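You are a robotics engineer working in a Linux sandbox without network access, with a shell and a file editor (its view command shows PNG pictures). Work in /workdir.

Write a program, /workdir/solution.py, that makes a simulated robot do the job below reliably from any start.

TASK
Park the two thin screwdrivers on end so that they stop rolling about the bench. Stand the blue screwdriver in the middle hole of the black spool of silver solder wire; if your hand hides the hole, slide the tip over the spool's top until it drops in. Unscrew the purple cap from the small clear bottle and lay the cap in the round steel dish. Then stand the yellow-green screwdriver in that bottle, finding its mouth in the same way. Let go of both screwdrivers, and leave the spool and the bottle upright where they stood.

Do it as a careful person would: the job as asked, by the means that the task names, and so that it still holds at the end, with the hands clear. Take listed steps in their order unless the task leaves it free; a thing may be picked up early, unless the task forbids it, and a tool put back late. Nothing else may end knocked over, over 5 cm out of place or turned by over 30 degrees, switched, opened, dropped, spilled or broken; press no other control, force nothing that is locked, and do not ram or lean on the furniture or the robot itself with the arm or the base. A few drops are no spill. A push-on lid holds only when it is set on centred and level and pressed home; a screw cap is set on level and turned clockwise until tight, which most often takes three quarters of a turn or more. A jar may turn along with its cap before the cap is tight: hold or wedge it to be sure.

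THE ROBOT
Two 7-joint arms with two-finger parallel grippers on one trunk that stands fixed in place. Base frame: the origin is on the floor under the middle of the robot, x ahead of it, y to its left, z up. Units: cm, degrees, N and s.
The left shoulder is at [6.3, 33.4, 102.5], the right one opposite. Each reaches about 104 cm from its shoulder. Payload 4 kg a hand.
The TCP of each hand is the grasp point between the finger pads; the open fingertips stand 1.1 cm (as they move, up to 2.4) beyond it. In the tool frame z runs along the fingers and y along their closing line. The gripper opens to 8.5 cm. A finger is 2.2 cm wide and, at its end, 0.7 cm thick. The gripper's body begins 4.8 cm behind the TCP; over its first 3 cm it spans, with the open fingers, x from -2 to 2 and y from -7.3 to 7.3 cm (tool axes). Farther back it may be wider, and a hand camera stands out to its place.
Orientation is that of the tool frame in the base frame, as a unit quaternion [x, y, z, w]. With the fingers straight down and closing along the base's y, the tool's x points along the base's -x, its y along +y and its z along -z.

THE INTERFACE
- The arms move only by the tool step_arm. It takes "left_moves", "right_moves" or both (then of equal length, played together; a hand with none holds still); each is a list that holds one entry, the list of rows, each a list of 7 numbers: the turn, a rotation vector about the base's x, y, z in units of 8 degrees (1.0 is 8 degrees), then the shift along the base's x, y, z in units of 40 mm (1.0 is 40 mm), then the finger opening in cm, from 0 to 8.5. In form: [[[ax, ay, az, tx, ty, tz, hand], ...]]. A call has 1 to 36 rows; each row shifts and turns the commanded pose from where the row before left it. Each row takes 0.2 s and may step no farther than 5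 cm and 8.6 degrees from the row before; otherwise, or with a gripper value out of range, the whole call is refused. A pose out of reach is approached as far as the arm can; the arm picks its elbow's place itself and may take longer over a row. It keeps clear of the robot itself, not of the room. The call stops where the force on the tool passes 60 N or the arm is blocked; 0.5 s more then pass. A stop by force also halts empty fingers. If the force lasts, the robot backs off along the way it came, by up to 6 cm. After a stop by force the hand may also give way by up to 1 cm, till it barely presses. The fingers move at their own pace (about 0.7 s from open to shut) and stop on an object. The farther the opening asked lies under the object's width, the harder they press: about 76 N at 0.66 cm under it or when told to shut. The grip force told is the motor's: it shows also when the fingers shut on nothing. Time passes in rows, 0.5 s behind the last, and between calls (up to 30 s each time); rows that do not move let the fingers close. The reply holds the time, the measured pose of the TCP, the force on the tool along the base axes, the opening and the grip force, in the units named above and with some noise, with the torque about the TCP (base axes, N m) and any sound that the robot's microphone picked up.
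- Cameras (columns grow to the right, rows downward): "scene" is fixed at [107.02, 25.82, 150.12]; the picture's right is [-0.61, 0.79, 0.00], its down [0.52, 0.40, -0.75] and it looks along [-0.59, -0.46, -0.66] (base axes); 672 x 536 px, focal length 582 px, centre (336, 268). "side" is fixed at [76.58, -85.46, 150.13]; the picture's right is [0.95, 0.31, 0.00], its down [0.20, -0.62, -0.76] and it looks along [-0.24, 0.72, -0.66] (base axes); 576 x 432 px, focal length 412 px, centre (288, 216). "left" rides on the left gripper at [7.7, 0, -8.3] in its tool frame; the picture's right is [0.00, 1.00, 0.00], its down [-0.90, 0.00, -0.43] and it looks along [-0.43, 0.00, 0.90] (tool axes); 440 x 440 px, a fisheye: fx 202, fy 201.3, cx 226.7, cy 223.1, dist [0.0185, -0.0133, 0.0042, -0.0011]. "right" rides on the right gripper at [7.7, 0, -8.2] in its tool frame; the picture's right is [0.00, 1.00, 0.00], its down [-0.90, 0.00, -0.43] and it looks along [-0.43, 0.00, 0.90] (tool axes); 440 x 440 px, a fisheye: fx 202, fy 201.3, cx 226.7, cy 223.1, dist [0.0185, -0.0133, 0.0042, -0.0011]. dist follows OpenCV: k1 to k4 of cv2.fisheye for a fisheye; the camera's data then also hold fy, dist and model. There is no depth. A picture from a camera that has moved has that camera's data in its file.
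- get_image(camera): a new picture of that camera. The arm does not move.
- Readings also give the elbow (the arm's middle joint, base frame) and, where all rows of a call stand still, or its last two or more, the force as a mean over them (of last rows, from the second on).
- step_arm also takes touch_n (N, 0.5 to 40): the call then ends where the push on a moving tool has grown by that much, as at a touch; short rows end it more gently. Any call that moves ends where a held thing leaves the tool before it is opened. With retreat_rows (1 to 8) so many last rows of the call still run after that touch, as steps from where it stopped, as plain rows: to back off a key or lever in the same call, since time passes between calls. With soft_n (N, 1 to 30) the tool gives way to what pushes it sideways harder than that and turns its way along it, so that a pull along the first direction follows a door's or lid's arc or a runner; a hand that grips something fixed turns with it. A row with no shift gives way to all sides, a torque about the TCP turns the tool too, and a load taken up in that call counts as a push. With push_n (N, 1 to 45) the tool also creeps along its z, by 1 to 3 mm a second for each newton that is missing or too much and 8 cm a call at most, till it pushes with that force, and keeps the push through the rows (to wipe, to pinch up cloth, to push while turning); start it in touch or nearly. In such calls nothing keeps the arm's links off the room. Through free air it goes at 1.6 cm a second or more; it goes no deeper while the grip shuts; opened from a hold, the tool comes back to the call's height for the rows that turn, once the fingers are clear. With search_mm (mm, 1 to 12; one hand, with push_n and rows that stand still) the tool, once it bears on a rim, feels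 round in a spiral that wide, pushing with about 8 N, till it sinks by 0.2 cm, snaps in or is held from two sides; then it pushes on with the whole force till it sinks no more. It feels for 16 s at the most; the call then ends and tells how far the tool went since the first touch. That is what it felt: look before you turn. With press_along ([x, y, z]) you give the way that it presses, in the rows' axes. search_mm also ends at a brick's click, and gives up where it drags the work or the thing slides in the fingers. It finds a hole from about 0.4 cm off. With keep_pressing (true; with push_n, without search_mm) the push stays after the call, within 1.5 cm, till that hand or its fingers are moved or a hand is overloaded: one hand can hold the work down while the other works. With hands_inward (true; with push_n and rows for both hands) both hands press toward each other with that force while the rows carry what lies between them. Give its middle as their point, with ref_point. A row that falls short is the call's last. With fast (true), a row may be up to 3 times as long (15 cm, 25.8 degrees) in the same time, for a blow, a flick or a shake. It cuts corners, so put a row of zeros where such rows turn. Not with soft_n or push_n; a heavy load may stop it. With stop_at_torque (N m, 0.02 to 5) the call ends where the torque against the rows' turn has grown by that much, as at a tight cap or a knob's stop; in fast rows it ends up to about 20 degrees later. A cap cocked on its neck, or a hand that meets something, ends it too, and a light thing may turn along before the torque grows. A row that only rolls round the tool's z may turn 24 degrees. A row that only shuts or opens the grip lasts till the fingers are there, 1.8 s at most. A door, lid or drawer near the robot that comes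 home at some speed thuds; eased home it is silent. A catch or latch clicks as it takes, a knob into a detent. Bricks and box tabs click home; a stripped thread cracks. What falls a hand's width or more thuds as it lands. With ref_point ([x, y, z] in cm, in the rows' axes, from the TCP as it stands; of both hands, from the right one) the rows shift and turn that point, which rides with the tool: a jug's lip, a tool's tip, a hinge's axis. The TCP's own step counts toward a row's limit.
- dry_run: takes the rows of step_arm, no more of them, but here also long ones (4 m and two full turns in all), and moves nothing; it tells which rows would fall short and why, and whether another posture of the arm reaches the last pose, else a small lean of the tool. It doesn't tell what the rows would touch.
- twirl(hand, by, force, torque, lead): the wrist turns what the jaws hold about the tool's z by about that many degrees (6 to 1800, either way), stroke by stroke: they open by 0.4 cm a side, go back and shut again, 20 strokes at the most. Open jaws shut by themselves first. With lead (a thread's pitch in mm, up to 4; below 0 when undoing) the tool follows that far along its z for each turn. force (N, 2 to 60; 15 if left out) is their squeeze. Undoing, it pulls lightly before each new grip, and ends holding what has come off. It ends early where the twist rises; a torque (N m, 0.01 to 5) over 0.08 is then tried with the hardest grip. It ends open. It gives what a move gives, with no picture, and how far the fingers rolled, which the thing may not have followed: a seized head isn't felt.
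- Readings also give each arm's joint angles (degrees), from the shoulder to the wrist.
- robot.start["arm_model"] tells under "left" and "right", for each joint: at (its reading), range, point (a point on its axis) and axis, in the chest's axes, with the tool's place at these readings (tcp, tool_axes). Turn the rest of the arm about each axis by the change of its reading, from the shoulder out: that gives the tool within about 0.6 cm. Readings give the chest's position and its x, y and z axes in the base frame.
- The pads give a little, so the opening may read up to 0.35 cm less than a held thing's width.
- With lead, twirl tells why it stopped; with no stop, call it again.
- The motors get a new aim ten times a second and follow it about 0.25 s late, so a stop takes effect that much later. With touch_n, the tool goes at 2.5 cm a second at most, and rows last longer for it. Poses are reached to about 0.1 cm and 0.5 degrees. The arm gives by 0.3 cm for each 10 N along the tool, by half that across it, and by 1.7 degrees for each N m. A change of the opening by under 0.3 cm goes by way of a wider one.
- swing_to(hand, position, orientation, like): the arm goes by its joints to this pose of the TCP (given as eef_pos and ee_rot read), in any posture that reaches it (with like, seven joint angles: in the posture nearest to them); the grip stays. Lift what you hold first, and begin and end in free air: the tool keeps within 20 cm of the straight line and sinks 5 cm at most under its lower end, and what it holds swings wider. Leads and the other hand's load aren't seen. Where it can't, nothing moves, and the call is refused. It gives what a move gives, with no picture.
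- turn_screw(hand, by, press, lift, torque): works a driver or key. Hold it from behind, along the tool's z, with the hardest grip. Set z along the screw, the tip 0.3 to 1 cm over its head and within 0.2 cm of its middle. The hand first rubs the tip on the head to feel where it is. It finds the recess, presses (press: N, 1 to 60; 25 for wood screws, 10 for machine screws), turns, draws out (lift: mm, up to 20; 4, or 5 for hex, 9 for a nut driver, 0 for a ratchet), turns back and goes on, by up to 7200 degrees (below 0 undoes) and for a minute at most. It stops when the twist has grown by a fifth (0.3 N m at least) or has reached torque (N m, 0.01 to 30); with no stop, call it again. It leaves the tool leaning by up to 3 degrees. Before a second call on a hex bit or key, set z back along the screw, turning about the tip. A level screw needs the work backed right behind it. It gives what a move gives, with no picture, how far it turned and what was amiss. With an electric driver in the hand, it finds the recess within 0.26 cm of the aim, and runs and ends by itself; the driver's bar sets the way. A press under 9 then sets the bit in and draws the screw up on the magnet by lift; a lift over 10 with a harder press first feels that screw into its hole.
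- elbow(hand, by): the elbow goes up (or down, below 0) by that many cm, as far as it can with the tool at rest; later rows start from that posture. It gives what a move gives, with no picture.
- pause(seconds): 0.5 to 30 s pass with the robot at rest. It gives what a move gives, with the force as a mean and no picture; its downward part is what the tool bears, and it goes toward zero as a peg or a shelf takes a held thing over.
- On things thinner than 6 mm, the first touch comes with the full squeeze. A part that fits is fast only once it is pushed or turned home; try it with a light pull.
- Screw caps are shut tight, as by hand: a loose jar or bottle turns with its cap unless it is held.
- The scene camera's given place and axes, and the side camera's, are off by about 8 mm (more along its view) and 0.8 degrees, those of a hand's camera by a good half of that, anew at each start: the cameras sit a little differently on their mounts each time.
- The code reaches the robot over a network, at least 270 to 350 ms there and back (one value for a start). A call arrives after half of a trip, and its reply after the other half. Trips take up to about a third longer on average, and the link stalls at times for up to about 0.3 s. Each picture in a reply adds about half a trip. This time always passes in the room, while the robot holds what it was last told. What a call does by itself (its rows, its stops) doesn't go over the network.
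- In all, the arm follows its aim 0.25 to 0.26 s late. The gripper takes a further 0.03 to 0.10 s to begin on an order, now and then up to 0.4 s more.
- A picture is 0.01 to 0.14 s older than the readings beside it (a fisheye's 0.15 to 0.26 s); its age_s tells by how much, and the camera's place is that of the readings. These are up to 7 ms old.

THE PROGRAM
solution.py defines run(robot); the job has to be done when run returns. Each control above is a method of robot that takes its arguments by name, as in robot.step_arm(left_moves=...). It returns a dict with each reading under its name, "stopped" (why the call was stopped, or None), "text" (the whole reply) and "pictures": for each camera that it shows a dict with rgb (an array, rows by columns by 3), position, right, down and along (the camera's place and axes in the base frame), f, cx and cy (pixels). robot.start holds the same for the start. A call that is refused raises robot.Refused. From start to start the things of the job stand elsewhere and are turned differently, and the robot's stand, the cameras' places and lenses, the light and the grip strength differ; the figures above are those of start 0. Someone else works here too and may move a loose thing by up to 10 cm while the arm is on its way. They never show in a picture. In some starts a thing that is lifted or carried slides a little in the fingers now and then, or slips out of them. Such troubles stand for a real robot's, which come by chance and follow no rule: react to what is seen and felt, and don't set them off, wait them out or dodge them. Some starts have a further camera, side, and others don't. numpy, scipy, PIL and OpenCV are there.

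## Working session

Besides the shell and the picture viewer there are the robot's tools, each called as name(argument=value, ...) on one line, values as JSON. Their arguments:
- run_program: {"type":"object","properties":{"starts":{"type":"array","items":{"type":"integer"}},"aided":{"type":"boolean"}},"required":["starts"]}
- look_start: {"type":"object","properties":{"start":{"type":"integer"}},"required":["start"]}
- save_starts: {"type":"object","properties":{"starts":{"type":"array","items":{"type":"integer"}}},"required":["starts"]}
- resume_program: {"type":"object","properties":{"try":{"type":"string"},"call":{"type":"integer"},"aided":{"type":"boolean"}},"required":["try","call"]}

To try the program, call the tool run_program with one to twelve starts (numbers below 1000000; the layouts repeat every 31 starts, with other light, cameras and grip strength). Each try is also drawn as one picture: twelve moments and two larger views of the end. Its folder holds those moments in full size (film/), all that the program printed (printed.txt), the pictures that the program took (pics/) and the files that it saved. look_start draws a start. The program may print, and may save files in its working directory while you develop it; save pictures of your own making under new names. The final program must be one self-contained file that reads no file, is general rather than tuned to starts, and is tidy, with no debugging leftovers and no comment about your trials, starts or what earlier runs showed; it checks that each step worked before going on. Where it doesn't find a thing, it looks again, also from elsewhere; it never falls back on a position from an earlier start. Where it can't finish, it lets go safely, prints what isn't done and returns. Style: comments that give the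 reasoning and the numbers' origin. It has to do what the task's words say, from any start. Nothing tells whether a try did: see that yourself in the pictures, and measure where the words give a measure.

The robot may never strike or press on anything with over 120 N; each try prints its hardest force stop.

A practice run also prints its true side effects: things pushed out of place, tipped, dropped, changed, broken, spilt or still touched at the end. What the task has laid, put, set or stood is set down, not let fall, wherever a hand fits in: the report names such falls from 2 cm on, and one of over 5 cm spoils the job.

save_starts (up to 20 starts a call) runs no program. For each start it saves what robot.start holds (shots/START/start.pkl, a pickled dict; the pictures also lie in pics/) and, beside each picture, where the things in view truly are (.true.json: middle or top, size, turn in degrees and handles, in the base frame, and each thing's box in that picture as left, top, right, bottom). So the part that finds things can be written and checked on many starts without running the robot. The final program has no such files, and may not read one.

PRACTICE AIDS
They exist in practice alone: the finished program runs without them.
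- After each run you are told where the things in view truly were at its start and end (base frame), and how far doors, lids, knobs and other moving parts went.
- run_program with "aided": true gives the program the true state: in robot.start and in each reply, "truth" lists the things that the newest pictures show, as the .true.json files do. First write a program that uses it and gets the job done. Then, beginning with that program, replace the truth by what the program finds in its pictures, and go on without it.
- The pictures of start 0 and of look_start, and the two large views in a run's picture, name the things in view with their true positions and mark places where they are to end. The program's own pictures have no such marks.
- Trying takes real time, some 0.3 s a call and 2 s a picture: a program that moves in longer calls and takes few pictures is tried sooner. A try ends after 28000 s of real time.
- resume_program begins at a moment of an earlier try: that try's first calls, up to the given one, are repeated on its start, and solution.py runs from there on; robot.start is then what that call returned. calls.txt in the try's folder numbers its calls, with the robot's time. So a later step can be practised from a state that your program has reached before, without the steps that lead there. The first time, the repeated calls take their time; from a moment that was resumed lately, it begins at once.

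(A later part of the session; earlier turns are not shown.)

```bash
cd /workdir && wc -l src/*.py && cat src/10_head.py src/15_things.py src/20_arm.py
```

```text
   104 src/10_head.py
    26 src/15_things.py
   259 src/20_arm.py
   218 src/30_camera.py
   306 src/40_see.py
   474 src/50_plan.py
   194 src/60_body.py
   673 src/70_job.py
  2254 total
"""Park two screwdrivers on end: the blue one in the solder spool, the yellow-green one in the bottle.

Plan
  1. Calibrate all cameras against each other on the grain of the bench, which also gives its height.
  2. Pick the blue screwdriver up by the end of its handle, turn it upright, measure it in the hand
     with the other hand's camera and lower it into the spool's middle hole until it stands.
  3. Hold the bottle with one hand, unscrew the cap in strokes with the other, lay the cap in the dish.
  4. Stand the yellow-green screwdriver in the bottle as in 2.
Everything is looked at again just before it is touched, since it may have been moved, and each step
is checked in new pictures before the next one begins.

Units are cm, degrees and N, in the base frame unless tool axes are named.
"""
import itertools
from collections import Counter, namedtuple

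import cv2
import numpy as np
from scipy.optimize import least_squares
from scipy.spatial.transform import Rotation

HANDS = ("left", "right")
OTHER = {"left": "right", "right": "left"}
UP = np.array([0.0, 0.0, 1.0])


class Setback(Exception):
    """A step did not work out; the caller looks again and tries anew."""


# A freak picture or pose may also upset the arithmetic; that is a reason to look again, too.
MISHAPS = (Setback, ArithmeticError, LookupError, ValueError)


# ---------------------------------------------------------------------------------------- geometry

def unit(v):
    v = np.asarray(v, float)
    return v / np.maximum(np.linalg.norm(v, axis=-1, keepdims=True), 1e-12)


def norm(v):
    return np.linalg.norm(v, axis=-1)


def axis_turn(axis, degrees):
    """Rotation matrices about the x (0), y (1) or z (2) axis, for one angle or an array of them."""
    angle = np.radians(np.asarray(degrees, float))
    i, j = (axis + 1) % 3, (axis + 2) % 3
    m = np.zeros(angle.shape + (3, 3))
    m[..., axis, axis] = 1.0
    m[..., i, i] = m[..., j, j] = np.cos(angle)
    m[..., j, i] = np.sin(angle)
    m[..., i, j] = -np.sin(angle)
    return m


def rot_x(degrees):
    return axis_turn(0, degrees)


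def rot_y(degrees):
    return axis_turn(1, degrees)


def rot_z(degrees):
    return axis_turn(2, degrees)


def tipped(toward, tilt):
    """The turn that leans an upright thing by `tilt` in the direction `toward`."""
    return rot_z(toward) @ rot_y(tilt) @ rot_z(-toward)


def turn_between(r_from, r_to):
    """The rotation vector, in degrees, that takes one orientation to another."""
    return Rotation.from_matrix(r_to @ np.swapaxes(r_from, -1, -2)).as_rotvec(degrees=True)


def turned(rotvec):
    return Rotation.from_rotvec(rotvec, degrees=True).as_matrix()


def heading(v):
    return float(np.degrees(np.arctan2(v[1], v[0])))


def level(degrees):
    return rot_z(degrees)[..., 0]


def at_height(points, z):
    xy = np.asarray(points, float)[..., :2]
    return np.concatenate([xy, np.full_like(xy[..., :1], z)], -1)


def combinations(*choices):
    """Every combination of the choices, one row for each kind of choice."""
    return np.array(list(itertools.product(*choices)), float).T


def angle_between(a, b):
    return float(np.degrees(np.arccos(np.clip(unit(a) @ unit(b), -1.0, 1.0))))


# -------------------------------------------------------------------------------------- the things
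# Sizes of the parts, as listed for them or measured in calibrated close-ups.

# `colour_span` is the coloured part of the handle, `dark_end` the end of its dark part and `grip_at`
# the place for the pads, all counted from the butt. The yellow-green one stands only 2.7 cm out of
# the bottle, so it is held very high.
Driver = namedtuple("Driver", "name colour length radius colour_span dark_end grip_at holder")
BLUE = Driver("blue screwdriver", "blue", 11.1, 0.52, (0.0, 8.1), 8.1, 2.2, "spool")
GREEN = Driver("yellow-green screwdriver", "green", 13.4, 0.40, (1.2, 10.3), 1.2, 1.5, "bottle")

SPOOL_RADIUS, SPOOL_RING_INSIDE, SPOOL_HOLE, SPOOL_HEIGHT = 2.7, 1.8, 0.75, 2.9
BOTTLE_RADIUS, BOTTLE_SHOULDER, BOTTLE_NECK, BOTTLE_MOUTH, BOTTLE_HEIGHT = 2.4, 8.3, 1.55, 1.3, 11.2
CAP_RADIUS, CAP_HEIGHT, CAP_TOP = 1.8, 1.9, 11.5
COLLAR_RADIUS, COLLAR_HEIGHT = 1.65, 9.1  # the purple tamper ring, which stays on the bottle
DISH_RADIUS, DISH_FLOOR_RADIUS, DISH_FLOOR, DISH_HEIGHT = 7.4, 5.5, 0.35, 4.3
HOLDER_HEIGHT = {"spool": SPOOL_HEIGHT, "bottle": BOTTLE_HEIGHT}
HOLDER_BORE = {"spool": SPOOL_HOLE, "bottle": BOTTLE_MOUTH}
HOLDER_INSIDE = {"spool": SPOOL_HOLE, "bottle": 2.0}
HOLDER_FLOOR = {"spool": 0.0, "bottle": 0.5}  # the spool's hole goes right through

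# What the hands can reach at bench height; things are searched for here.
WORK_X, WORK_Y = (38.0, 100.0), (-76.0, 54.0)

Rod = namedtuple("Rod", "butt axis")  # a screwdriver's pose; the axis points at its tip


# ------------------------------------------------------------------------------- the arms and hands

class Pose(namedtuple("Pose", "p r")):
    """Place and axes of a TCP; both may carry a leading axis for many poses at once."""

    def points(self, local):
        return self.p[..., None, :] + np.asarray(local, float) @ np.swapaxes(self.r, -1, -2)

    def point(self, local):
        return self.p + self.r @ np.asarray(local, float)

    def shifted(self, by):
        return Pose(self.p + by, self.r)

    def backed(self, distance):
        return Pose(self.p - distance * self.r[..., 2], self.r)

    def swung(self, turn, pivot):
        return Pose(pivot + turn @ (self.p - pivot), turn @ self.r)

    def pick(self, index):
        return Pose(self.p[index], self.r[index])


def joined(poses):
    """One path from single poses and paths."""
    return Pose(np.concatenate([pose.p.reshape(-1, 3) for pose in poses]),
                np.concatenate([pose.r.reshape(-1, 3, 3) for pose in poses]))


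def paced(path, step, turn):
    """The same path in even steps of at most `step` cm and `turn` degrees."""
    turns = turn_between(path.r[:-1], path.r[1:])
    shifts = np.diff(path.p, axis=0)
    effort = np.append(0, np.cumsum(np.maximum(norm(shifts) / step, norm(turns) / turn) + 1e-6))
    at = np.interp(np.linspace(0, effort[-1], int(np.ceil(effort[-1])) + 1), effort, np.arange(len(effort)))
    leg = np.minimum(at.astype(int), len(turns) - 1)
    share = (at - leg)[:, None]
    return Pose(path.p[leg] + share * shifts[leg], turned(share * turns[leg]) @ path.r[leg])


def legs(path, most):
    """A path cut into even parts of at most so many steps."""
    steps = len(path.p) - 1
    ends = np.linspace(0, steps, int(np.ceil(steps / most)) + 1).round().astype(int)
    return [path.pick(slice(first, last + 1)) for first, last in zip(ends[:-1], ends[1:])]


def nearest_on(path, pose):
    fine = paced(path, 0.02, 0.2)
    return fine.pick(np.argmin(norm(fine.p - pose.p) + norm(turn_between(fine.r, pose.r)) / 10))


def pose_with(r, local, world):
    """The pose with axes r that puts a point given in tool axes at a point of the room."""
    return Pose(world - (r @ np.asarray(local, float)[..., None])[..., 0], r)


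HALF_TURN = np.diag([-1.0, -1.0, 1.0])
CAMERA_IN_TOOL = np.array([7.7, 0.0, -8.25])
CAMERA_AXES_IN_TOOL = np.array([[0, 1, 0], [-0.9026, 0, -0.4304], [-0.4304, 0, 0.9026]]).T
OPEN = 8.5
FINGER_HALF_WIDTH, FINGER_THICKNESS = 1.1, 0.7


def leaning(azimuth, lean, spin=0.0, roll=0.0):
    """Tool axes for fingers that point down, then `lean` toward `azimuth`.

    With spin 0 they close level and the camera is on the upper side, with 180 on the lower side.
    `roll` tips the whole hand about the level line along the azimuth.
    """
    return rot_z(azimuth) @ rot_x(roll) @ rot_y(180 - np.asarray(lean)) @ HALF_TURN @ rot_z(spin)


def fingertip_reach(gap):
    """The fingers swing on 5.7 cm links: their tips stand 1.1 cm beyond the TCP when open, 2.4 shut."""
    return np.sqrt(5.7 ** 2 - (gap / 2 - 0.6) ** 2) - 3.3


def gripper_boxes(gap):
    """Corners of the parts that the hand's own camera sees, in tool axes, about 0.2 cm oversize."""
    tip, half = fingertip_reach(gap), gap / 2
    boxes = [list(itertools.product((-2.2, 2.2), (-4, 0, 4), (-6.5, -4.6)))]
    for side in (-1, 1):
        inner = side * (half - 0.15)
        boxes.append(list(itertools.product((-1.3, 1.3), (inner, side * (half + 1.5)), (tip - 4, tip + 0.2))))
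        boxes.append(list(itertools.product((-2, 2), (inner, side * (half + 3.2)), [tip - 3.7]))
                     + list(itertools.product((-2.2, 2.2), (side * 0.5, side * 7.3), [-6.2])))
    return [np.array(box, float) for box in boxes]


def hand_balls(gap):
    """The hand as balls (x, y, z, radius) in tool axes, from the data sheet and pictures of it.

    The first FINGER_BALLS of them are the fingers.
    """
    tip, half = fingertip_reach(gap), gap / 2
    fingers = [(0, side * (half + 0.55), tip - back, 1.15) for back in (0.9, 2.6) for side in (-1, 1)]
    links = [ball for side in (-1, 1)
             for ball in ((0, side * (half + 1.5), tip - 5.4, 1.9), (0, side * 4.7, -6.9, 2.3))]
    camera = [(8.0, 0, -9.5, 2.1), (5.0, 0, -11.3, 1.5), (5.9, 2.5, -14.4, 2.5), (5.9, -2.5, -14.4, 2.5)]
    body = [(0, 0, -7.4, 2.6), (-3.8, 0, -9.2, 2.2), (-3.8, 0, -10.8, 2.2)]
    wrist = [(0, 0, z, 4.1) for z in (-12.0, -15.5, -19.0, -23.0)] + [(0, 0, z, 5.0) for z in (-27.0, -31.0)]
    return np.array(fingers + links + camera + body + wrist, float)


FINGER_BALLS = 4


class Arm:
    """An arm's geometry.

    All is planned with the elbow straight up (joint 3 at zero), which has a closed-form inverse.
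    """

    def __init__(self, model, chest):
        joints = np.array([*model["point"], model["tcp"]]) + chest
        self.side = np.sign(joints[0, 1] - chest[1])  # the right arm is the left one's mirror image
        self.shoulder = at_height(joints[0], joints[1, 2])
        self.upper, self.fore, self.hand = norm(joints[3::2] - joints[1:-1:2])
        self.limits = np.array(model["range"])[:, 1]
        self.stretch = self.upper + self.fore - 0.5  # keeps the elbow bent by 13 degrees

    def wrist(self, pose):
        return pose.p - self.hand * pose.r[..., 2]

    def _upper_arm(self, wrist):
        """Heading, shoulder pitch and elbow bend that bring the wrist to a point."""
        w = wrist - self.shoulder
        d = norm(w)
        bend = np.arccos(np.clip((d * d - self.upper ** 2 - self.fore ** 2) / (2 * self.upper * self.fore), -1, 1))
        pitch = np.arccos(w[..., 2] / d) - np.arctan2(self.fore * np.sin(bend), self.upper + self.fore * np.cos(bend))
        return np.degrees(np.arctan2(w[..., 1], w[..., 0])), np.degrees(pitch), np.degrees(bend)

    def forearm_axes(self, wrist):
        yaw, pitch, bend = self._upper_arm(wrist)
        return rot_z(yaw) @ rot_y(pitch + bend)

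    def elbow(self, pose):
        wrist = self.wrist(pose)
        return wrist - self.fore * self.forearm_axes(wrist)[..., 2]

    def tool_axes(self, wrist, wrist_joints):
        a, b, c = np.moveaxis(wrist_joints, -1, 0)
        return self.forearm_axes(wrist) @ rot_z(self.side * a) @ rot_y(b) @ rot_z(self.side * c) @ HALF_TURN

    def joints(self, pose):
        wrist = self.wrist(pose)
        yaw, pitch, bend = self._upper_arm(wrist)
        m = np.swapaxes(self.forearm_axes(wrist), -1, -2) @ pose.r @ HALF_TURN
        return np.stack([-self.side * yaw, pitch, 0 * yaw, bend,
                         self.side * np.degrees(np.arctan2(m[..., 1, 2], m[..., 0, 2])),
                         np.degrees(np.arccos(np.clip(m[..., 2, 2], -1, 1))),
                         self.side * np.degrees(np.arctan2(m[..., 2, 1], -m[..., 2, 0]))], -1)

    def slack(self, pose):
        """How far a pose lies inside the arm's range, in cm of stretch or tens of degrees.

        The wrist stays bent by 20 degrees or more, since it flips over when it goes straight.
        """
        q = np.abs(self.joints(pose))
        to_limits = (self.limits - 5 - q).min(-1)
        return np.minimum(self.stretch - norm(self.wrist(pose) - self.shoulder),
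                          np.minimum(to_limits, q[..., 5] - 20) / 10)

    def drawn_in(self, pose):
        """Shift poses toward the shoulder as far as needed for the arm to reach them."""
        w = self.wrist(pose) - self.shoulder
        return pose.shifted(-unit(w) * np.maximum(norm(w) - self.stretch + 0.05, 0)[..., None])

    def balls(self, pose, gap, load=None, elbow=None):
        """Centres and radii of the balls that cover the hand, its load, the forearm and upper arm."""
        local = hand_balls(gap) if load is None else np.vstack([hand_balls(gap), load])
        wrist, elbow = self.wrist(pose), self.elbow(pose) if elbow is None else elbow
        limb = [wrist + share * (elbow - wrist) for share in (0.2, 0.4, 0.6, 0.8, 1.0)]
        limb += [elbow + share * (self.shoulder - elbow) for share in (0.2, 0.4)]
        centres = np.concatenate([pose.points(local[:, :3]), np.stack(limb, -2)], -2)
        return centres, np.append(local[:, 3], [5, 5.5, 6, 7, 8, 7, 7])


def rod_in_room(pose, held):
    return Rod(pose.point(held.butt), pose.r @ held.axis)


def rod_in_tool(pose, rod):
    return Rod((rod.butt - pose.p) @ pose.r, rod.axis @ pose.r)


def tilt_of(rod):
    """The turn that takes a level rod to the slope of this one."""
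    return tipped(heading(rod.axis), -np.degrees(np.arcsin(rod.axis[2])))


def rod_points(driver, rod):
    return rod.butt + np.linspace(0.4, driver.length - 0.2, 10)[:, None] * rod.axis


def rod_balls(driver, held):
    return np.column_stack([rod_points(driver, held), np.linspace(0.5, 0.3, 10)])


def bottle_balls(bottle):
    return np.array([[*(bottle.butt + along * bottle.axis), BOTTLE_RADIUS] for along in (1.5, 4.0, 6.5, 9.0)])


def pooled(ball_sets):
    return tuple(np.concatenate(part) for part in zip(*ball_sets))


def ball_gap(a, b):
    """The least distance between two sets of balls; the first may hold many poses."""
    return (norm(a[0][..., :, None, :] - b[0]) - a[1][:, None] - b[1]).min((-1, -2))


class Room:
    """What must not be hit: the bench, and the things on it as posts (x, y, radius, top).

    `whim` is how many points the planners may take off at random, so that a retry goes another way.
    `squeeze` makes the posts that much slimmer, which uses up the margins in a tight spot.
    """

    def __init__(self, bench, things, whim=0.0, squeeze=0.0):
        self.bench, self.things, self.whim = bench, dict(things), whim
        posts = [(0.0, 0.0, 8.0, 200.0)]  # the robot's mast
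        for name, place in self.things.items():
            posts += self._posts(name, place)
        self.posts = np.array(posts) - [0, 0, squeeze, 0]

    def without(self, *names):
        return Room(self.bench, {name: place for name, place in self.things.items() if name not in names}, self.whim)

    def _posts(self, name, place):
        if isinstance(name, Driver):
            return [(x, y, 0.7, z + 0.6) for x, y, z in rod_points(name, place)]
        if name == "dish":
            return [(*(place + radius * level(a))[:2], 0.5, self.bench + height) for a in range(0, 360, 15)
                    for radius, height in ((DISH_RADIUS - 0.2, DISH_HEIGHT), (DISH_RADIUS - 1.1, DISH_HEIGHT / 2))]
        if name == "bottle":
            return [(*place[:2], BOTTLE_RADIUS, self.bench + 9.0), (*place[:2], CAP_RADIUS, self.bench + CAP_TOP)]
        if name == "fallen bottle":
            return [(x, y, radius, z + radius) for x, y, z, radius in bottle_balls(place)]
        if name == "cap":
            return [(*place[:2], 2.1, self.bench + 2 * CAP_RADIUS)]  # it may lie on its side
        return [(*place[:2], SPOOL_RADIUS, self.bench + SPOOL_HEIGHT)]

    def distance(self, points):
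        """From points to the nearest post."""
        aside = np.hypot(points[..., None, 0] - self.posts[:, 0], points[..., None, 1] - self.posts[:, 1])
        aside -= self.posts[:, 2]
        above = points[..., None, 2] - self.posts[:, 3]
        outside = np.hypot(np.maximum(aside, 0), np.maximum(above, 0))
        return (outside + np.minimum(np.maximum(aside, above), 0)).min(-1)

    def clearance(self, balls, fingers_on_bench=False):
        centres, radii = balls
        floor = (centres[..., 2] - radii - self.bench)[..., FINGER_BALLS * fingers_on_bench:]
        return np.minimum((self.distance(centres) - radii).min(-1), floor.min(-1))
```

```bash
cd /workdir && cat src/30_camera.py src/40_see.py
```

```text
# ----------------------------------------------------------------------------------------- cameras

class View:
    """One picture with its camera.

    `errors` holds each camera's mounting error once it is known. `gap` is the opening of the camera's
    own hand, and `balls` cover the parts of the robot that may stand in the picture.
    """

    def __init__(self, name, picture, errors, gap, balls):
        self.name, self.errors, self.cues = name, errors, {}
        self.rgb = np.asarray(picture["rgb"])[..., :3].astype(np.float32)
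        self.given_origin = np.array(picture["position"], float)
        axes = np.column_stack([picture["right"], picture["down"], picture["along"]])
        self.given_axes = Rotation.from_matrix(axes).as_matrix()
        self.focal = np.array([picture["f"], picture.get("fy", picture["f"])], float)
        self.centre = np.array([picture["cx"], picture["cy"]], float)
        self.fisheye = picture.get("model") == "fisheye"
        self.dist = np.array(picture.get("dist", np.zeros(4)), float)
        self.free = self._free_sight(gap, balls)

    def frame(self, error=None):
        """The camera's place and axes, corrected by a shift (cm) and a turn (degrees) in its own axes."""
        error = self.errors.get(self.name, np.zeros(6)) if error is None else error
        return self.given_origin + self.given_axes @ error[:3], self.given_axes @ turned(error[3:])

    @property
    def origin(self):
        return self.frame()[0]

    def _bend(self, theta):
        k, t2 = self.dist, theta * theta
        return 1 + t2 * (k[0] + t2 * (k[1] + t2 * (k[2] + t2 * k[3])))

    def _pixels(self, local):
        if self.fisheye:
            r = np.hypot(local[..., 0], local[..., 1]) + 1e-9
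            theta = np.minimum(np.arctan2(r, local[..., 2]), 1.5)
            scale = theta * self._bend(theta) / r
        else:
            scale = 1 / np.maximum(local[..., 2], 1e-3)
        return self.centre + self.focal * local[..., :2] * scale[..., None]

    def project(self, points):
        origin, axes = self.frame()
        return self._pixels((points - origin) @ axes)

    def local_rays(self, pixels):
        xy = (pixels - self.centre) / self.focal
        if not self.fisheye:
            return unit(np.concatenate([xy, np.ones_like(xy[..., :1])], -1))
        bent = norm(xy)[..., None] + 1e-9
        theta = bent
        for _ in range(5):
            theta = bent / self._bend(theta)
        return np.concatenate([xy / bent * np.sin(theta), np.cos(theta)], -1)

    def pixel_size(self, points):
        return norm(points - self.origin) / self.focal[0]

    def _free_sight(self, gap, balls):
        """How far each pixel sees before it meets the robot; zero where it shows nothing of use."""
        free = np.zeros(self.rgb.shape[:2], np.float32)
        free[2:-2, 2:-2] = np.inf
        origin, axes = self.frame()
        local = (balls[0] - origin) @ axes
        for k in np.argsort(-norm(local)):
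            if local[k, 2] > balls[1][k] / 2:
                outline = self._pixels(local[k] + balls[1][k] * CIRCLE[:, :2] @ square_to(local[k]))
                cv2.fillConvexPoly(free, np.clip(outline, -9999, 9999).astype(np.int32), float(norm(local[k])))
        if self.name in HANDS:
            rows, cols = np.indices(free.shape)
            free[np.hypot(cols - self.centre[0], rows - self.centre[1]) > 1.08 * self.focal[0]] = 0  # image circle
            free[rows > self.centre[1] + 0.7 * self.focal[1]] = 0  # the gripper's body
            for box in gripper_boxes(gap):
                outline = self.project(self.given_origin + (box - CAMERA_IN_TOOL) @ CAMERA_AXES_IN_TOOL @ self.given_axes.T)
                cv2.fillConvexPoly(free, cv2.convexHull(outline.astype(np.int32)), 0)
        return free

    def sample(self, points, image=None):
        """Values of an image (or the colours) at a 2-D array of points, and whether each is in sight."""
        uv = self.project(points).astype(np.float32)
        values = cv2.remap(self.rgb if image is None else image, uv, None, cv2.INTER_LINEAR)
        return values, cv2.remap(self.free, uv, None, cv2.INTER_NEAREST) > norm(points - self.origin)

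    def read_colours(self, bench):
        """Work out how much each pixel looks like each material, from 0 to 1.

        The wood serves as the grey card against colour cast and exposure. The cues rise evenly from
        wood or grey to the full colour, since thin things blend with what lies behind them.
        """
        colours, seen = self.sample(level_grid(WORK_X, WORK_Y, bench, 2.0))
        wood = colours[seen & is_wood(colours)]
        gains = WOOD / np.median(wood, 0) if len(wood) > 30 else 1.0
        r, g, b = np.moveaxis(blur(self.rgb * gains, 0.7), -1, 0)
        total = r + g + b + 40  # the offset keeps the grain of dark pixels from counting as colour
        cues = {"blue": np.interp((b - np.maximum(r, g)) / total, (-0.17, -0.02, 0.06), (0, 0.35, 1)),
                "green": ((g - (r + b) / 2) / total + 0.017) / 0.06,
                "purple": np.minimum(0.4 * r + 0.6 * b - g, 1.5 * (r - g)) / total / 0.08,
                "grey": (0.18 - (r - b) / total) / 0.14,
                "light": np.log((g + 15) / 15) / 3.2}
        self.cues = {name: np.clip(cue, 0, 1).astype(np.float32) for name, cue in cues.items()}
        return self


WOOD = np.array([160.0, 117.0, 88.0])  # the bench's median colour in a well exposed picture
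CIRCLE = rot_z(np.arange(0, 360, 15))[..., 0]


def square_to(direction):
    """Two unit vectors square to a direction and to each other."""
    first = unit(np.cross(direction, [1e-3, 2e-3, 1.0]))
    return np.stack([first, np.cross(unit(direction), first)], -2)


def level_grid(x_range, y_range, z, step):
    """Points of a level plane; rows run along x and columns along y."""
    x, y = np.meshgrid(np.arange(*x_range, step), np.arange(*y_range, step), indexing="ij")
    return np.stack([x, y, np.full_like(x, z)], -1)


def meet_height(origin, rays, z):
    return origin + rays * ((z - origin[..., 2]) / rays[..., 2])[..., None]


def blur(image, sigma):
    return cv2.GaussianBlur(image.astype(np.float32), (0, 0), sigma)


def peak_offset(before, at, after):
    """Where a parabola through three samples peaks, in samples from the middle one."""
    return 0.5 * (before - after) / np.minimum(before - 2 * at + after, -1e-9)


def is_wood(colours):
    """The bench is a warm brown: red well above blue, green between them."""
    r, g, b = np.moveaxis(colours, -1, 0)
    return (r > 1.3 * b) & (r > 1.08 * g) & (g > b) & (r > 45)


def grain_matches(views, z, search, step=0.15, half=14):
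    """Find the same patches of wood grain in pairs of views, both laid flat on the plane at height z.

    Returns the two views' indices and the two rays in their cameras' axes for each match.
    """
    grid = level_grid(WORK_X, WORK_Y, z, step)
    span = int(search / step)
    flats = []
    for view in views:
        colours, seen = view.sample(grid)
        sight = grid - view.origin
        # A pixel's footprint grows with distance and slant; beyond 0.45 cm the grain is gone.
        sharp = norm(sight) ** 2 / np.abs(sight[..., 2]) / view.focal[0] < 0.45
        grey = np.log(colours.sum(-1) + 30)
        good = cv2.erode((seen & sharp & is_wood(blur(colours, 1.5))).astype(np.uint8),
                         np.ones((2 * half + 1,) * 2, np.uint8))
        flats.append((blur(grey, 1.0) - blur(grey, 4.0), good > 0))
    edge = half + span
    spots = np.zeros(grid.shape[:2], bool)
    spots[edge:-edge:half + 4, edge:-edge:half + 4] = True
    first, second, rays_a, rays_b = [], [], [], []
    for a, b in itertools.combinations(range(len(views)), 2):
        shared = np.argwhere(spots & flats[a][1] & flats[b][1])
        pairs = []
        for i, j in shared[::max(1, len(shared) // 70)]:
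            patch = flats[a][0][i - half:i + half + 1, j - half:j + half + 1]
            area = flats[b][0][i - edge:i + edge + 1, j - edge:j + edge + 1]
            fit = cv2.matchTemplate(area, patch, cv2.TM_CCOEFF_NORMED)
            u, v = np.unravel_index(fit.argmax(), fit.shape)
            if fit[u, v] > 0.6 and 0 < u < 2 * span and 0 < v < 2 * span:
                shift = [u - span + peak_offset(*fit[u - 1:u + 2, v]),
                         v - span + peak_offset(*fit[u, v - 1:v + 2]), 0]
                pairs.append((grid[i, j], grid[i, j] + step * np.array(shift)))
        if pairs:
            pairs = np.array(pairs)
            first += [a] * len(pairs)
            second += [b] * len(pairs)
            rays_a += list(views[a].local_rays(views[a].project(pairs[:, 0])))
            rays_b += list(views[b].local_rays(views[b].project(pairs[:, 1])))
    return np.array(first, int), np.array(second, int), np.array(rays_a), np.array(rays_b)


def rough_height(views):
    """The bench's height to about 2 cm: of the usual heights, the one at which most of the grain matches."""
    return float(max(np.arange(64, 93, 2), key=lambda z: len(grain_matches(views, z, 2.5)[0])))


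def calibrate(views, errors, z):
    """Fit each camera's mounting error and the bench's height so that all views agree on the grain.

    The hands' poses are exact, so views from differently turned hands pin the errors down.
    Fills `errors`; returns the height and the median disagreement that is left, both in cm.
    """
    names = sorted({view.name for view in views})
    # The data sheet's errors: 0.8 cm and 0.8 degrees for fixed cameras, a good half on a hand.
    spread = np.repeat([0.5 if name in HANDS else 0.9 for name in names], 6)
    x = np.append(np.concatenate([errors.get(name, np.zeros(6)) for name in names]), z)
    for search, tolerance in ((4.0, 0.3), (0.8, 0.05)):
        first, second, rays_a, rays_b = grain_matches(views, x[-1], search)
        if len(first) < 50:
            raise Setback("too little of the bench is in sight to calibrate the cameras")

        def disagreement(x):
            frames = [view.frame(x[:-1].reshape(-1, 6)[names.index(view.name)]) for view in views]
            origins, axes = (np.array(part) for part in zip(*frames))
            a, b = (meet_height(origins[k], np.einsum("nij,nj->ni", axes[k], rays), x[-1])
                    for k, rays in ((first, rays_a), (second, rays_b)))
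            return (a - b)[:, :2]

        def residuals(x):
            return np.concatenate([disagreement(x).ravel(), 0.03 * x[:-1] / spread])

        x = least_squares(residuals, x, loss="soft_l1", f_scale=tolerance, max_nfev=20).x
        x = least_squares(residuals, x, loss="cauchy", f_scale=tolerance, max_nfev=20).x
        errors.update(zip(names, x[:-1].reshape(-1, 6)))
    return float(x[-1]), float(np.median(norm(disagreement(x))))



# ---------------------------------------------------------------------------------- finding things
# A thing is found by its outline: pairs of points just inside and just outside of it, between which a
# colour cue has to drop. An outline function lists such pairs for many trial places at once, and the
# place with the most contrast over all views wins. A score of 1 is full contrast all round.

# `share` is a group's part in the score, and `full` the drop of the cue that counts as full contrast.
Edges = namedtuple("Edges", "cue inside outside share full", defaults=(1.0,))
# A stray line or edge follows about a quarter of an outline. Where there is no other reason to
# expect the thing, twice that is asked for.
FOUND, CLEARLY = 0.3, 0.48


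def contrast(views, outline, places, hidden=0.0):
    """The score of each trial place. Near views count most; a mostly hidden outline counts less.

    `hidden` is the weight with which points that are out of sight count as showing no contrast.
    """
    total = weight = in_sight = 0.0
    for view in views:
        for edges in outline(places, view):
            inside, outside = np.broadcast_arrays(edges.inside, edges.outside)
            inside, outside = (points.reshape(len(places), -1, 3) for points in (inside, outside))
            (high, seen_in), (low, seen_out) = (view.sample(at, view.cues[edges.cue]) for at in (inside, outside))
            seen = (seen_in & seen_out) * edges.share / seen_in.shape[1]
            sharpness = 1 / (view.pixel_size(inside[:, 0]) ** 2 + 0.1 ** 2)
            total += sharpness * (seen * np.clip((high - low) / edges.full, -1, 1)).sum(1)
            weight += sharpness * (seen.sum(1) + hidden * (edges.share - seen.sum(1)))
            in_sight += seen.sum(1)
    return total / (weight + 1e-9) * np.minimum(in_sight / 0.6, 1)


def best_fit(views, outline, trials, steps, hidden=0.0, pull=0.0):
    """Climb from the best few trial places in steps that shrink to a sixteenth: (score, place).

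    Close to a hand, `hidden` keeps a fit from gaining by tucking its weak parts behind the fingers.
    `pull` is the cost of each step away from zero; it settles what the views leave open.
    """
    def score(places):
        return contrast(views, outline, places, hidden) - pull * norm(places / steps)

    if not len(trials):
        return 0.0, None
    scores = np.concatenate([score(trials[k:k + 2000]) for k in range(0, len(trials), 2000)])
    moves = combinations(*[(0, -step, step) for step in steps]).T
    places = trials[np.argsort(-scores)[:3]]
    for place, scale in itertools.product(places, (1, 1, 0.5, 0.5, 0.25, 0.25, 0.125, 0.0625)):
        place += scale * moves[score(place + scale * moves).argmax()]
    best = score(places).argmax()
    return float(contrast(views, outline, places)[best]), places[best]


def circle_edges(cue, centres, view, radius, sign, share, full=1.0):
    """A level circle with the cue high inside it (sign 1) or outside it (-1), at two widths of blur."""
    reach = sign * (np.array([1.0, 1.8]) * view.pixel_size(centres)[:, None] + [0.03, 0.04 * radius])
    inside, outside = (centres[:, None, None] + r[..., None, None] * CIRCLE for r in (radius - reach, radius + reach))
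    return Edges(cue, inside, outside, share, full)


def spool_outline(feet, view):
    """The pale ring on the spool's top: five times as bright as the black hub, nearly twice as the wood."""
    top = feet + SPOOL_HEIGHT * UP
    return [circle_edges("light", top, view, SPOOL_RING_INSIDE, -1, 0.7, 0.5),
            circle_edges("light", top, view, SPOOL_RADIUS, 1, 0.3, 0.18)]


def dish_outline(feet, view):
    """The rim: bare steel within it; without it the wood, seen straight or mirrored in the wall."""
    return [circle_edges("grey", feet + DISH_HEIGHT * UP, view, DISH_RADIUS, 1, 1.0, 0.8)]


def collar_edges(bases, axes, view, share):
    """The bottle's thin purple collar, against what is seen on either side of it."""
    spokes = CIRCLE[:, :2] @ square_to(axes)
    ring = (bases + COLLAR_HEIGHT * axes)[:, None] + COLLAR_RADIUS * spokes
    across = unit(np.cross(np.cross(axes[:, None], spokes), ring - view.origin))
    reach = (0.4 + 1.5 * view.pixel_size(ring)[..., None]) * across
    return [Edges("purple", ring, ring + side * reach, share / 2, 0.7) for side in (-1, 1)]


def open_outline(feet, view):
    """The open bottle is found by its collar alone, which its shoulder hides from a low camera."""
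    return collar_edges(feet, UP[None], view, float(view.origin[2] > feet[0, 2] + BOTTLE_HEIGHT + 2.0))


def fallen_outline(bottles, view):
    """A bottle on its side: its collar, and the sides of its milky body against the wood."""
    body = bottles.butt[:, None] + np.linspace(0.5, BOTTLE_SHOULDER - 0.8, 8)[:, None] * bottles.axis[:, None]
    aside = unit(np.cross(bottles.axis[:, None], body - view.origin))
    blurred = 0.15 + 2 * view.pixel_size(body)[..., None]
    return collar_edges(*bottles, view, 0.5) + [
        Edges("grey", body + side * aside * (BOTTLE_RADIUS - blurred), body + side * aside * (BOTTLE_RADIUS + blurred),
              0.25, 0.5) for side in (-1, 1)]


def purple_drum(middles, view, height):
    """The silhouette of an upright purple cylinder as wide as the cap."""
    outward = CIRCLE[:, :2] @ square_to(middles - view.origin)
    # The soft sign spreads some points along the straight sides.
    rim = middles[:, None] + CAP_RADIUS * unit(outward * [1, 1, 0]) + np.tanh(6 * outward * UP) * height / 2
    reach = view.pixel_size(middles)[:, None, None] * outward
    return [Edges("purple", rim - k * reach, rim + k * reach, 0.5) for k in (1.3, 3.0)]


def capped_outline(feet, view):
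    """On the bottle, the cap and the collar below it make one purple drum."""
    height = CAP_TOP - COLLAR_HEIGHT
    return purple_drum(feet + (CAP_TOP - height / 2) * UP, view, height)


def cap_outline(feet, view):
    return purple_drum(feet + CAP_HEIGHT / 2 * UP, view, CAP_HEIGHT)


def rod_outline(driver, rods, view, colour_left=1.0):
    """A screwdriver: the sides and ends of its coloured handle, its steel shaft, and its dark part."""
    def along(distances):
        return rods.butt[:, None, None] + np.asarray(distances, float)[:, None] * rods.axis[:, None, None]

    first, last = driver.colour_span
    middle = rods.butt + rods.axis * last / 2
    aside = unit(np.cross(rods.axis, middle - view.origin))[:, None, None] * np.array([-1, 1])[:, None, None]
    blurred = (1.2 * view.pixel_size(middle) + 0.03)[:, None, None, None]
    handle = along(np.linspace(first + 0.6, last - 0.6, 11))
    shaft = along(np.linspace(last + 0.8, driver.length - 0.3, 4))
    insets = np.array([0.2, 0.5, 0.9])
    # A handle under 4.4 pixels wide pales.
    full = colour_left * np.clip(driver.radius / (2.2 * view.pixel_size(middle)), 0.55, 1)[:, None]
    edges = [Edges(driver.colour, handle + aside * np.maximum(driver.radius - k * blurred, 0),
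                   handle + aside * (driver.radius + k * blurred), 0.26, full) for k in (1.0, 2.5)]
    edges += [Edges(driver.colour, along(end + sign * insets), along(end - sign * insets), 0.13, full)
              for end, sign in ((first, 1), (last, -1))]
    dark = along(np.linspace(0.25, 0.75, 5) * driver.dark_end)
    return edges + [Edges("grey", shaft, shaft + aside * (0.2 + 2 * blurred), 0.1, 0.4),
                    Edges("light", dark + aside * (driver.radius + 2 * blurred), dark, 0.12, 0.2)]


def spots_with(views, cue, least, z, step, near):
    """The places (x, y) on a level plane where some view shows a cue: all over the bench, or `near` a point."""
    ranges = (WORK_X, WORK_Y) if near is None else [(at - NEARBY, at + NEARBY) for at in near[:2]]
    grid = level_grid(*ranges, z, step)
    marks = [view.sample(grid, view.cues[cue]) for view in views]
    return grid[..., :2], np.any([seen & (values > least) for values, seen in marks], 0)


NEARBY = 13.0  # a thing may have been moved by 10 cm since it was last seen

# How to find each round thing: its outline, and the cue, radius and height of its most telling circle.
ROUND_THINGS = {"spool": (spool_outline, "grey", SPOOL_RADIUS - 0.45, SPOOL_HEIGHT),
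                "dish": (dish_outline, "grey", DISH_RADIUS - 0.8, DISH_HEIGHT),
                "capped bottle": (capped_outline, "purple", CAP_RADIUS - 0.6, CAP_TOP - CAP_HEIGHT / 2),
                "open bottle": (open_outline, "purple", COLLAR_RADIUS, COLLAR_HEIGHT),
                "cap": (cap_outline, "purple", CAP_RADIUS - 0.6, CAP_HEIGHT / 2)}


def find_round(name, views, bench, near=None):
    """A round thing that stands on the bench: (score, the middle of its foot)."""
    outline, cue, radius, height = ROUND_THINGS[name]
    step = 0.3 + 0.05 * radius
    spots, marked = spots_with(views, cue, 0.3, bench.z + height, step, near)
    cells = int(radius / step) + 1
    ring = np.abs(np.hypot(*np.mgrid[-cells:cells + 1, -cells:cells + 1]) - radius / step) < 0.6
    likely = cv2.filter2D(marked.astype(np.float32), -1, ring / ring.sum()) > 0.3
    score, xy = best_fit(views, lambda xy, view: outline(at_height(xy, bench.z), view),
                         spots[likely & bench.holds(spots)], (step / 2, step / 2))
    return score, None if xy is None else at_height(xy, bench.z)


def find_fallen(views, bench, near=None):
    """The bottle lying on its side: (score, a rod from its base toward its mouth)."""
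    def bottles(places):
        axes = level(places[..., 2])
        return Rod(at_height(places, bench.z + BOTTLE_RADIUS) - COLLAR_HEIGHT * axes, axes)

    spots, marked = spots_with(views, "purple", 0.2, bench.z + BOTTLE_RADIUS, 0.25, near)
    by_collar = cv2.dilate(marked.astype(np.uint8), np.ones((13, 13), np.uint8)) & bench.holds(spots)
    trials = [(*spot, angle) for spot in spots[::3, ::3][by_collar[::3, ::3] > 0] for angle in range(0, 360, 10)]
    score, place = best_fit(views, lambda places, view: fallen_outline(bottles(places), view),
                            np.array(trials), (0.3, 0.3, 4.0))
    return score, None if place is None else bottles(place)


def lines_with(views, cue, bench, z, near):
    """Places (x, y, heading) on a level plane where some view shows a thin line of colour."""
    step, lines = 0.35, []
    spots, marked = spots_with(views, cue, 0.42, z, step, near)
    x, y = np.mgrid[-10:11, -10:11]
    for angle in range(0, 180, 10):
        dx, dy, _ = level(angle)
        # The colour is on the line, and not 1.5 cm to either side of it.
        line, beside = ((np.abs(np.abs(x * dy - y * dx) - off / step) < 0.6) & (np.hypot(x, y) <= 10) for off in (0, 1.5))
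        ridge = cv2.filter2D(marked.astype(np.float32), -1, line / line.sum() - beside / beside.sum())
        lines += [(*spot, angle) for spot in spots[(ridge > max(0.3, ridge.max() - 0.4)) & bench.holds(spots)]]
    return lines


def find_lying(driver, views, bench, near=None):
    """A screwdriver that lies on the bench, or has fallen onto something on it: (score, rod)."""
    z = bench.z + driver.radius

    def rods(x, y, angle, lift=0.0, dip=0.0):
        axes = (rot_z(angle) @ rot_y(dip))[..., 0]
        return Rod(np.stack([x, y, 0 * x + z + lift], -1) - np.mean(driver.colour_span) * axes, axes)

    def outline(places, view):
        return rod_outline(driver, rods(*places.T), view)

    def fit(trials, steps):
        score, place = best_fit(views, outline, np.array(trials), steps)
        if place is None:
            return score, None
        end_for_end = place * [1, 1, 1, 1, -1][:len(steps)] + [0, 0, 180, 0, 0][:len(steps)]
        score, place = best_fit(views, outline, np.array([place, end_for_end]), steps)
        return score, rods(*place)

    flat = fit(lines_with(views, driver.colour, bench, z, near), (0.2, 0.2, 2.5))
    if flat[0] > 0.6:
        return flat
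    # Two more ways to move always fit a little better, so this has to win by a good margin.
    propped = fit([(*line, lift, dip) for lift in np.arange(1.0, DISH_HEIGHT + 1.5, 0.8)
                   for line in lines_with(views, driver.colour, bench, z + lift, near)[::2]
                   for dip in range(-36, 37, 12)], (0.2, 0.2, 3.0, 0.3, 4.0))
    return propped if propped[0] > max(flat[0] + 0.15, CLEARLY) else flat


def find_held(driver, views, pose, held):
    """A screwdriver in the hand: (score, rod in tool axes).

    Flat pads leave it three ways to slide: along itself, across, and turning about the grip.
    """
    grip = held.butt + driver.grip_at * held.axis
    across = np.cross(held.axis, [0, 1, 0])

    def rods(places):
        axes = rot_y(places[..., 2]) @ held.axis
        return Rod(grip + places[..., 1:2] * across + (places[..., :1] - driver.grip_at) * axes, axes)

    def outline(places, view):
        butts, axes = rods(places)
        return rod_outline(driver, Rod(pose.points(butts), axes @ pose.r.T), view)

    trials = combinations(np.arange(-3, 3.1, 0.5), (-0.4, 0, 0.4), np.arange(-45, 46, 3)).T
    score, place = best_fit(views, outline, trials, (0.12, 0.15, 1.5), hidden=0.5, pull=0.003)
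    return score, rods(place)


def find_standing(driver, views, foot):
    """A screwdriver with its tip on its holder's floor and passing through the hole: (score, rod)."""
    holder = driver.holder
    colour_left = 0.6 if holder == "bottle" else 1.0  # most of it is seen through the milky wall

    def rods(places):
        tips = foot + at_height(places[..., :2], HOLDER_FLOOR[holder])
        axes = unit(tips - foot - at_height(places[..., 2:4], HOLDER_HEIGHT[holder]))
        lift = np.clip(places[..., 4:], 0, 0.8)  # a leaning tip may ride up the wall
        return Rod(tips - (driver.length + lift) * axes, axes)

    def disc(radius):
        return np.vstack([[0, 0], 0.5 * radius * CIRCLE[::3, :2], radius * CIRCLE[:, :2]])

    trials = [(*tip, *top, 0.2) for tip in disc(HOLDER_INSIDE[holder]) for top in disc(HOLDER_BORE[holder])]
    score, place = best_fit(views, lambda places, view: rod_outline(driver, rods(places), view, colour_left),
                            np.array(trials), (0.15, 0.15, 0.1, 0.1, 0.2), hidden=0.5)
    return score, rods(place)


class Bench:
    """The bench's height and its outline: the hull of the largest stretch of wood at that height."""

    STEP = 0.5

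    def __init__(self, views, z):
        self.z = z
        self.grid = level_grid(WORK_X, WORK_Y, z, self.STEP)
        wood = cv2.morphologyEx(self._wood(views), cv2.MORPH_OPEN, np.ones((9, 9), np.uint8))
        outlines, _ = cv2.findContours(wood, cv2.RETR_EXTERNAL, cv2.CHAIN_APPROX_SIMPLE)
        top = cv2.fillConvexPoly(np.zeros_like(wood), cv2.convexHull(max(outlines, key=cv2.contourArea)), 1)
        self.inset = self._depth(top) - self._depth(1 - top)

    def _wood(self, views):
        """Where most of the views that see a spot show wood there."""
        votes = sum(seen * np.sign(0.35 - grey) for grey, seen in (v.sample(self.grid, v.cues["grey"]) for v in views))
        return (votes > 0).astype(np.uint8)

    def _depth(self, mask):
        return cv2.distanceTransform(mask, cv2.DIST_L2, 5) * self.STEP

    def _lookup(self, chart, points):
        cells = np.round((points[..., :2] - self.grid[0, 0, :2]) / self.STEP).astype(int)
        return chart[tuple(np.moveaxis(np.clip(cells, 0, np.array(chart.shape) - 1), -1, 0))]

    def edge_distance(self, points):
        """How far inside the bench's edge points lie; below zero beyond it."""
        return self._lookup(self.inset, points)

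    def holds(self, points):
        """Whether points lie over the bench, give or take the chart's error of 1 cm."""
        return self.edge_distance(points) > -1.0

    def bare_spots(self, views, driver, rod):
        """A test for places to lay a screwdriver at: bare wood, or where it lies now, well inside the edge."""
        wood = self._wood(views)
        wood[Room(self.z, {driver: rod}).distance(self.grid) < 1.5] = 1
        chart = np.minimum(self._depth(wood) - 2.0, self.inset - 5.0)
        return lambda points: self._lookup(chart, points) > 0
```

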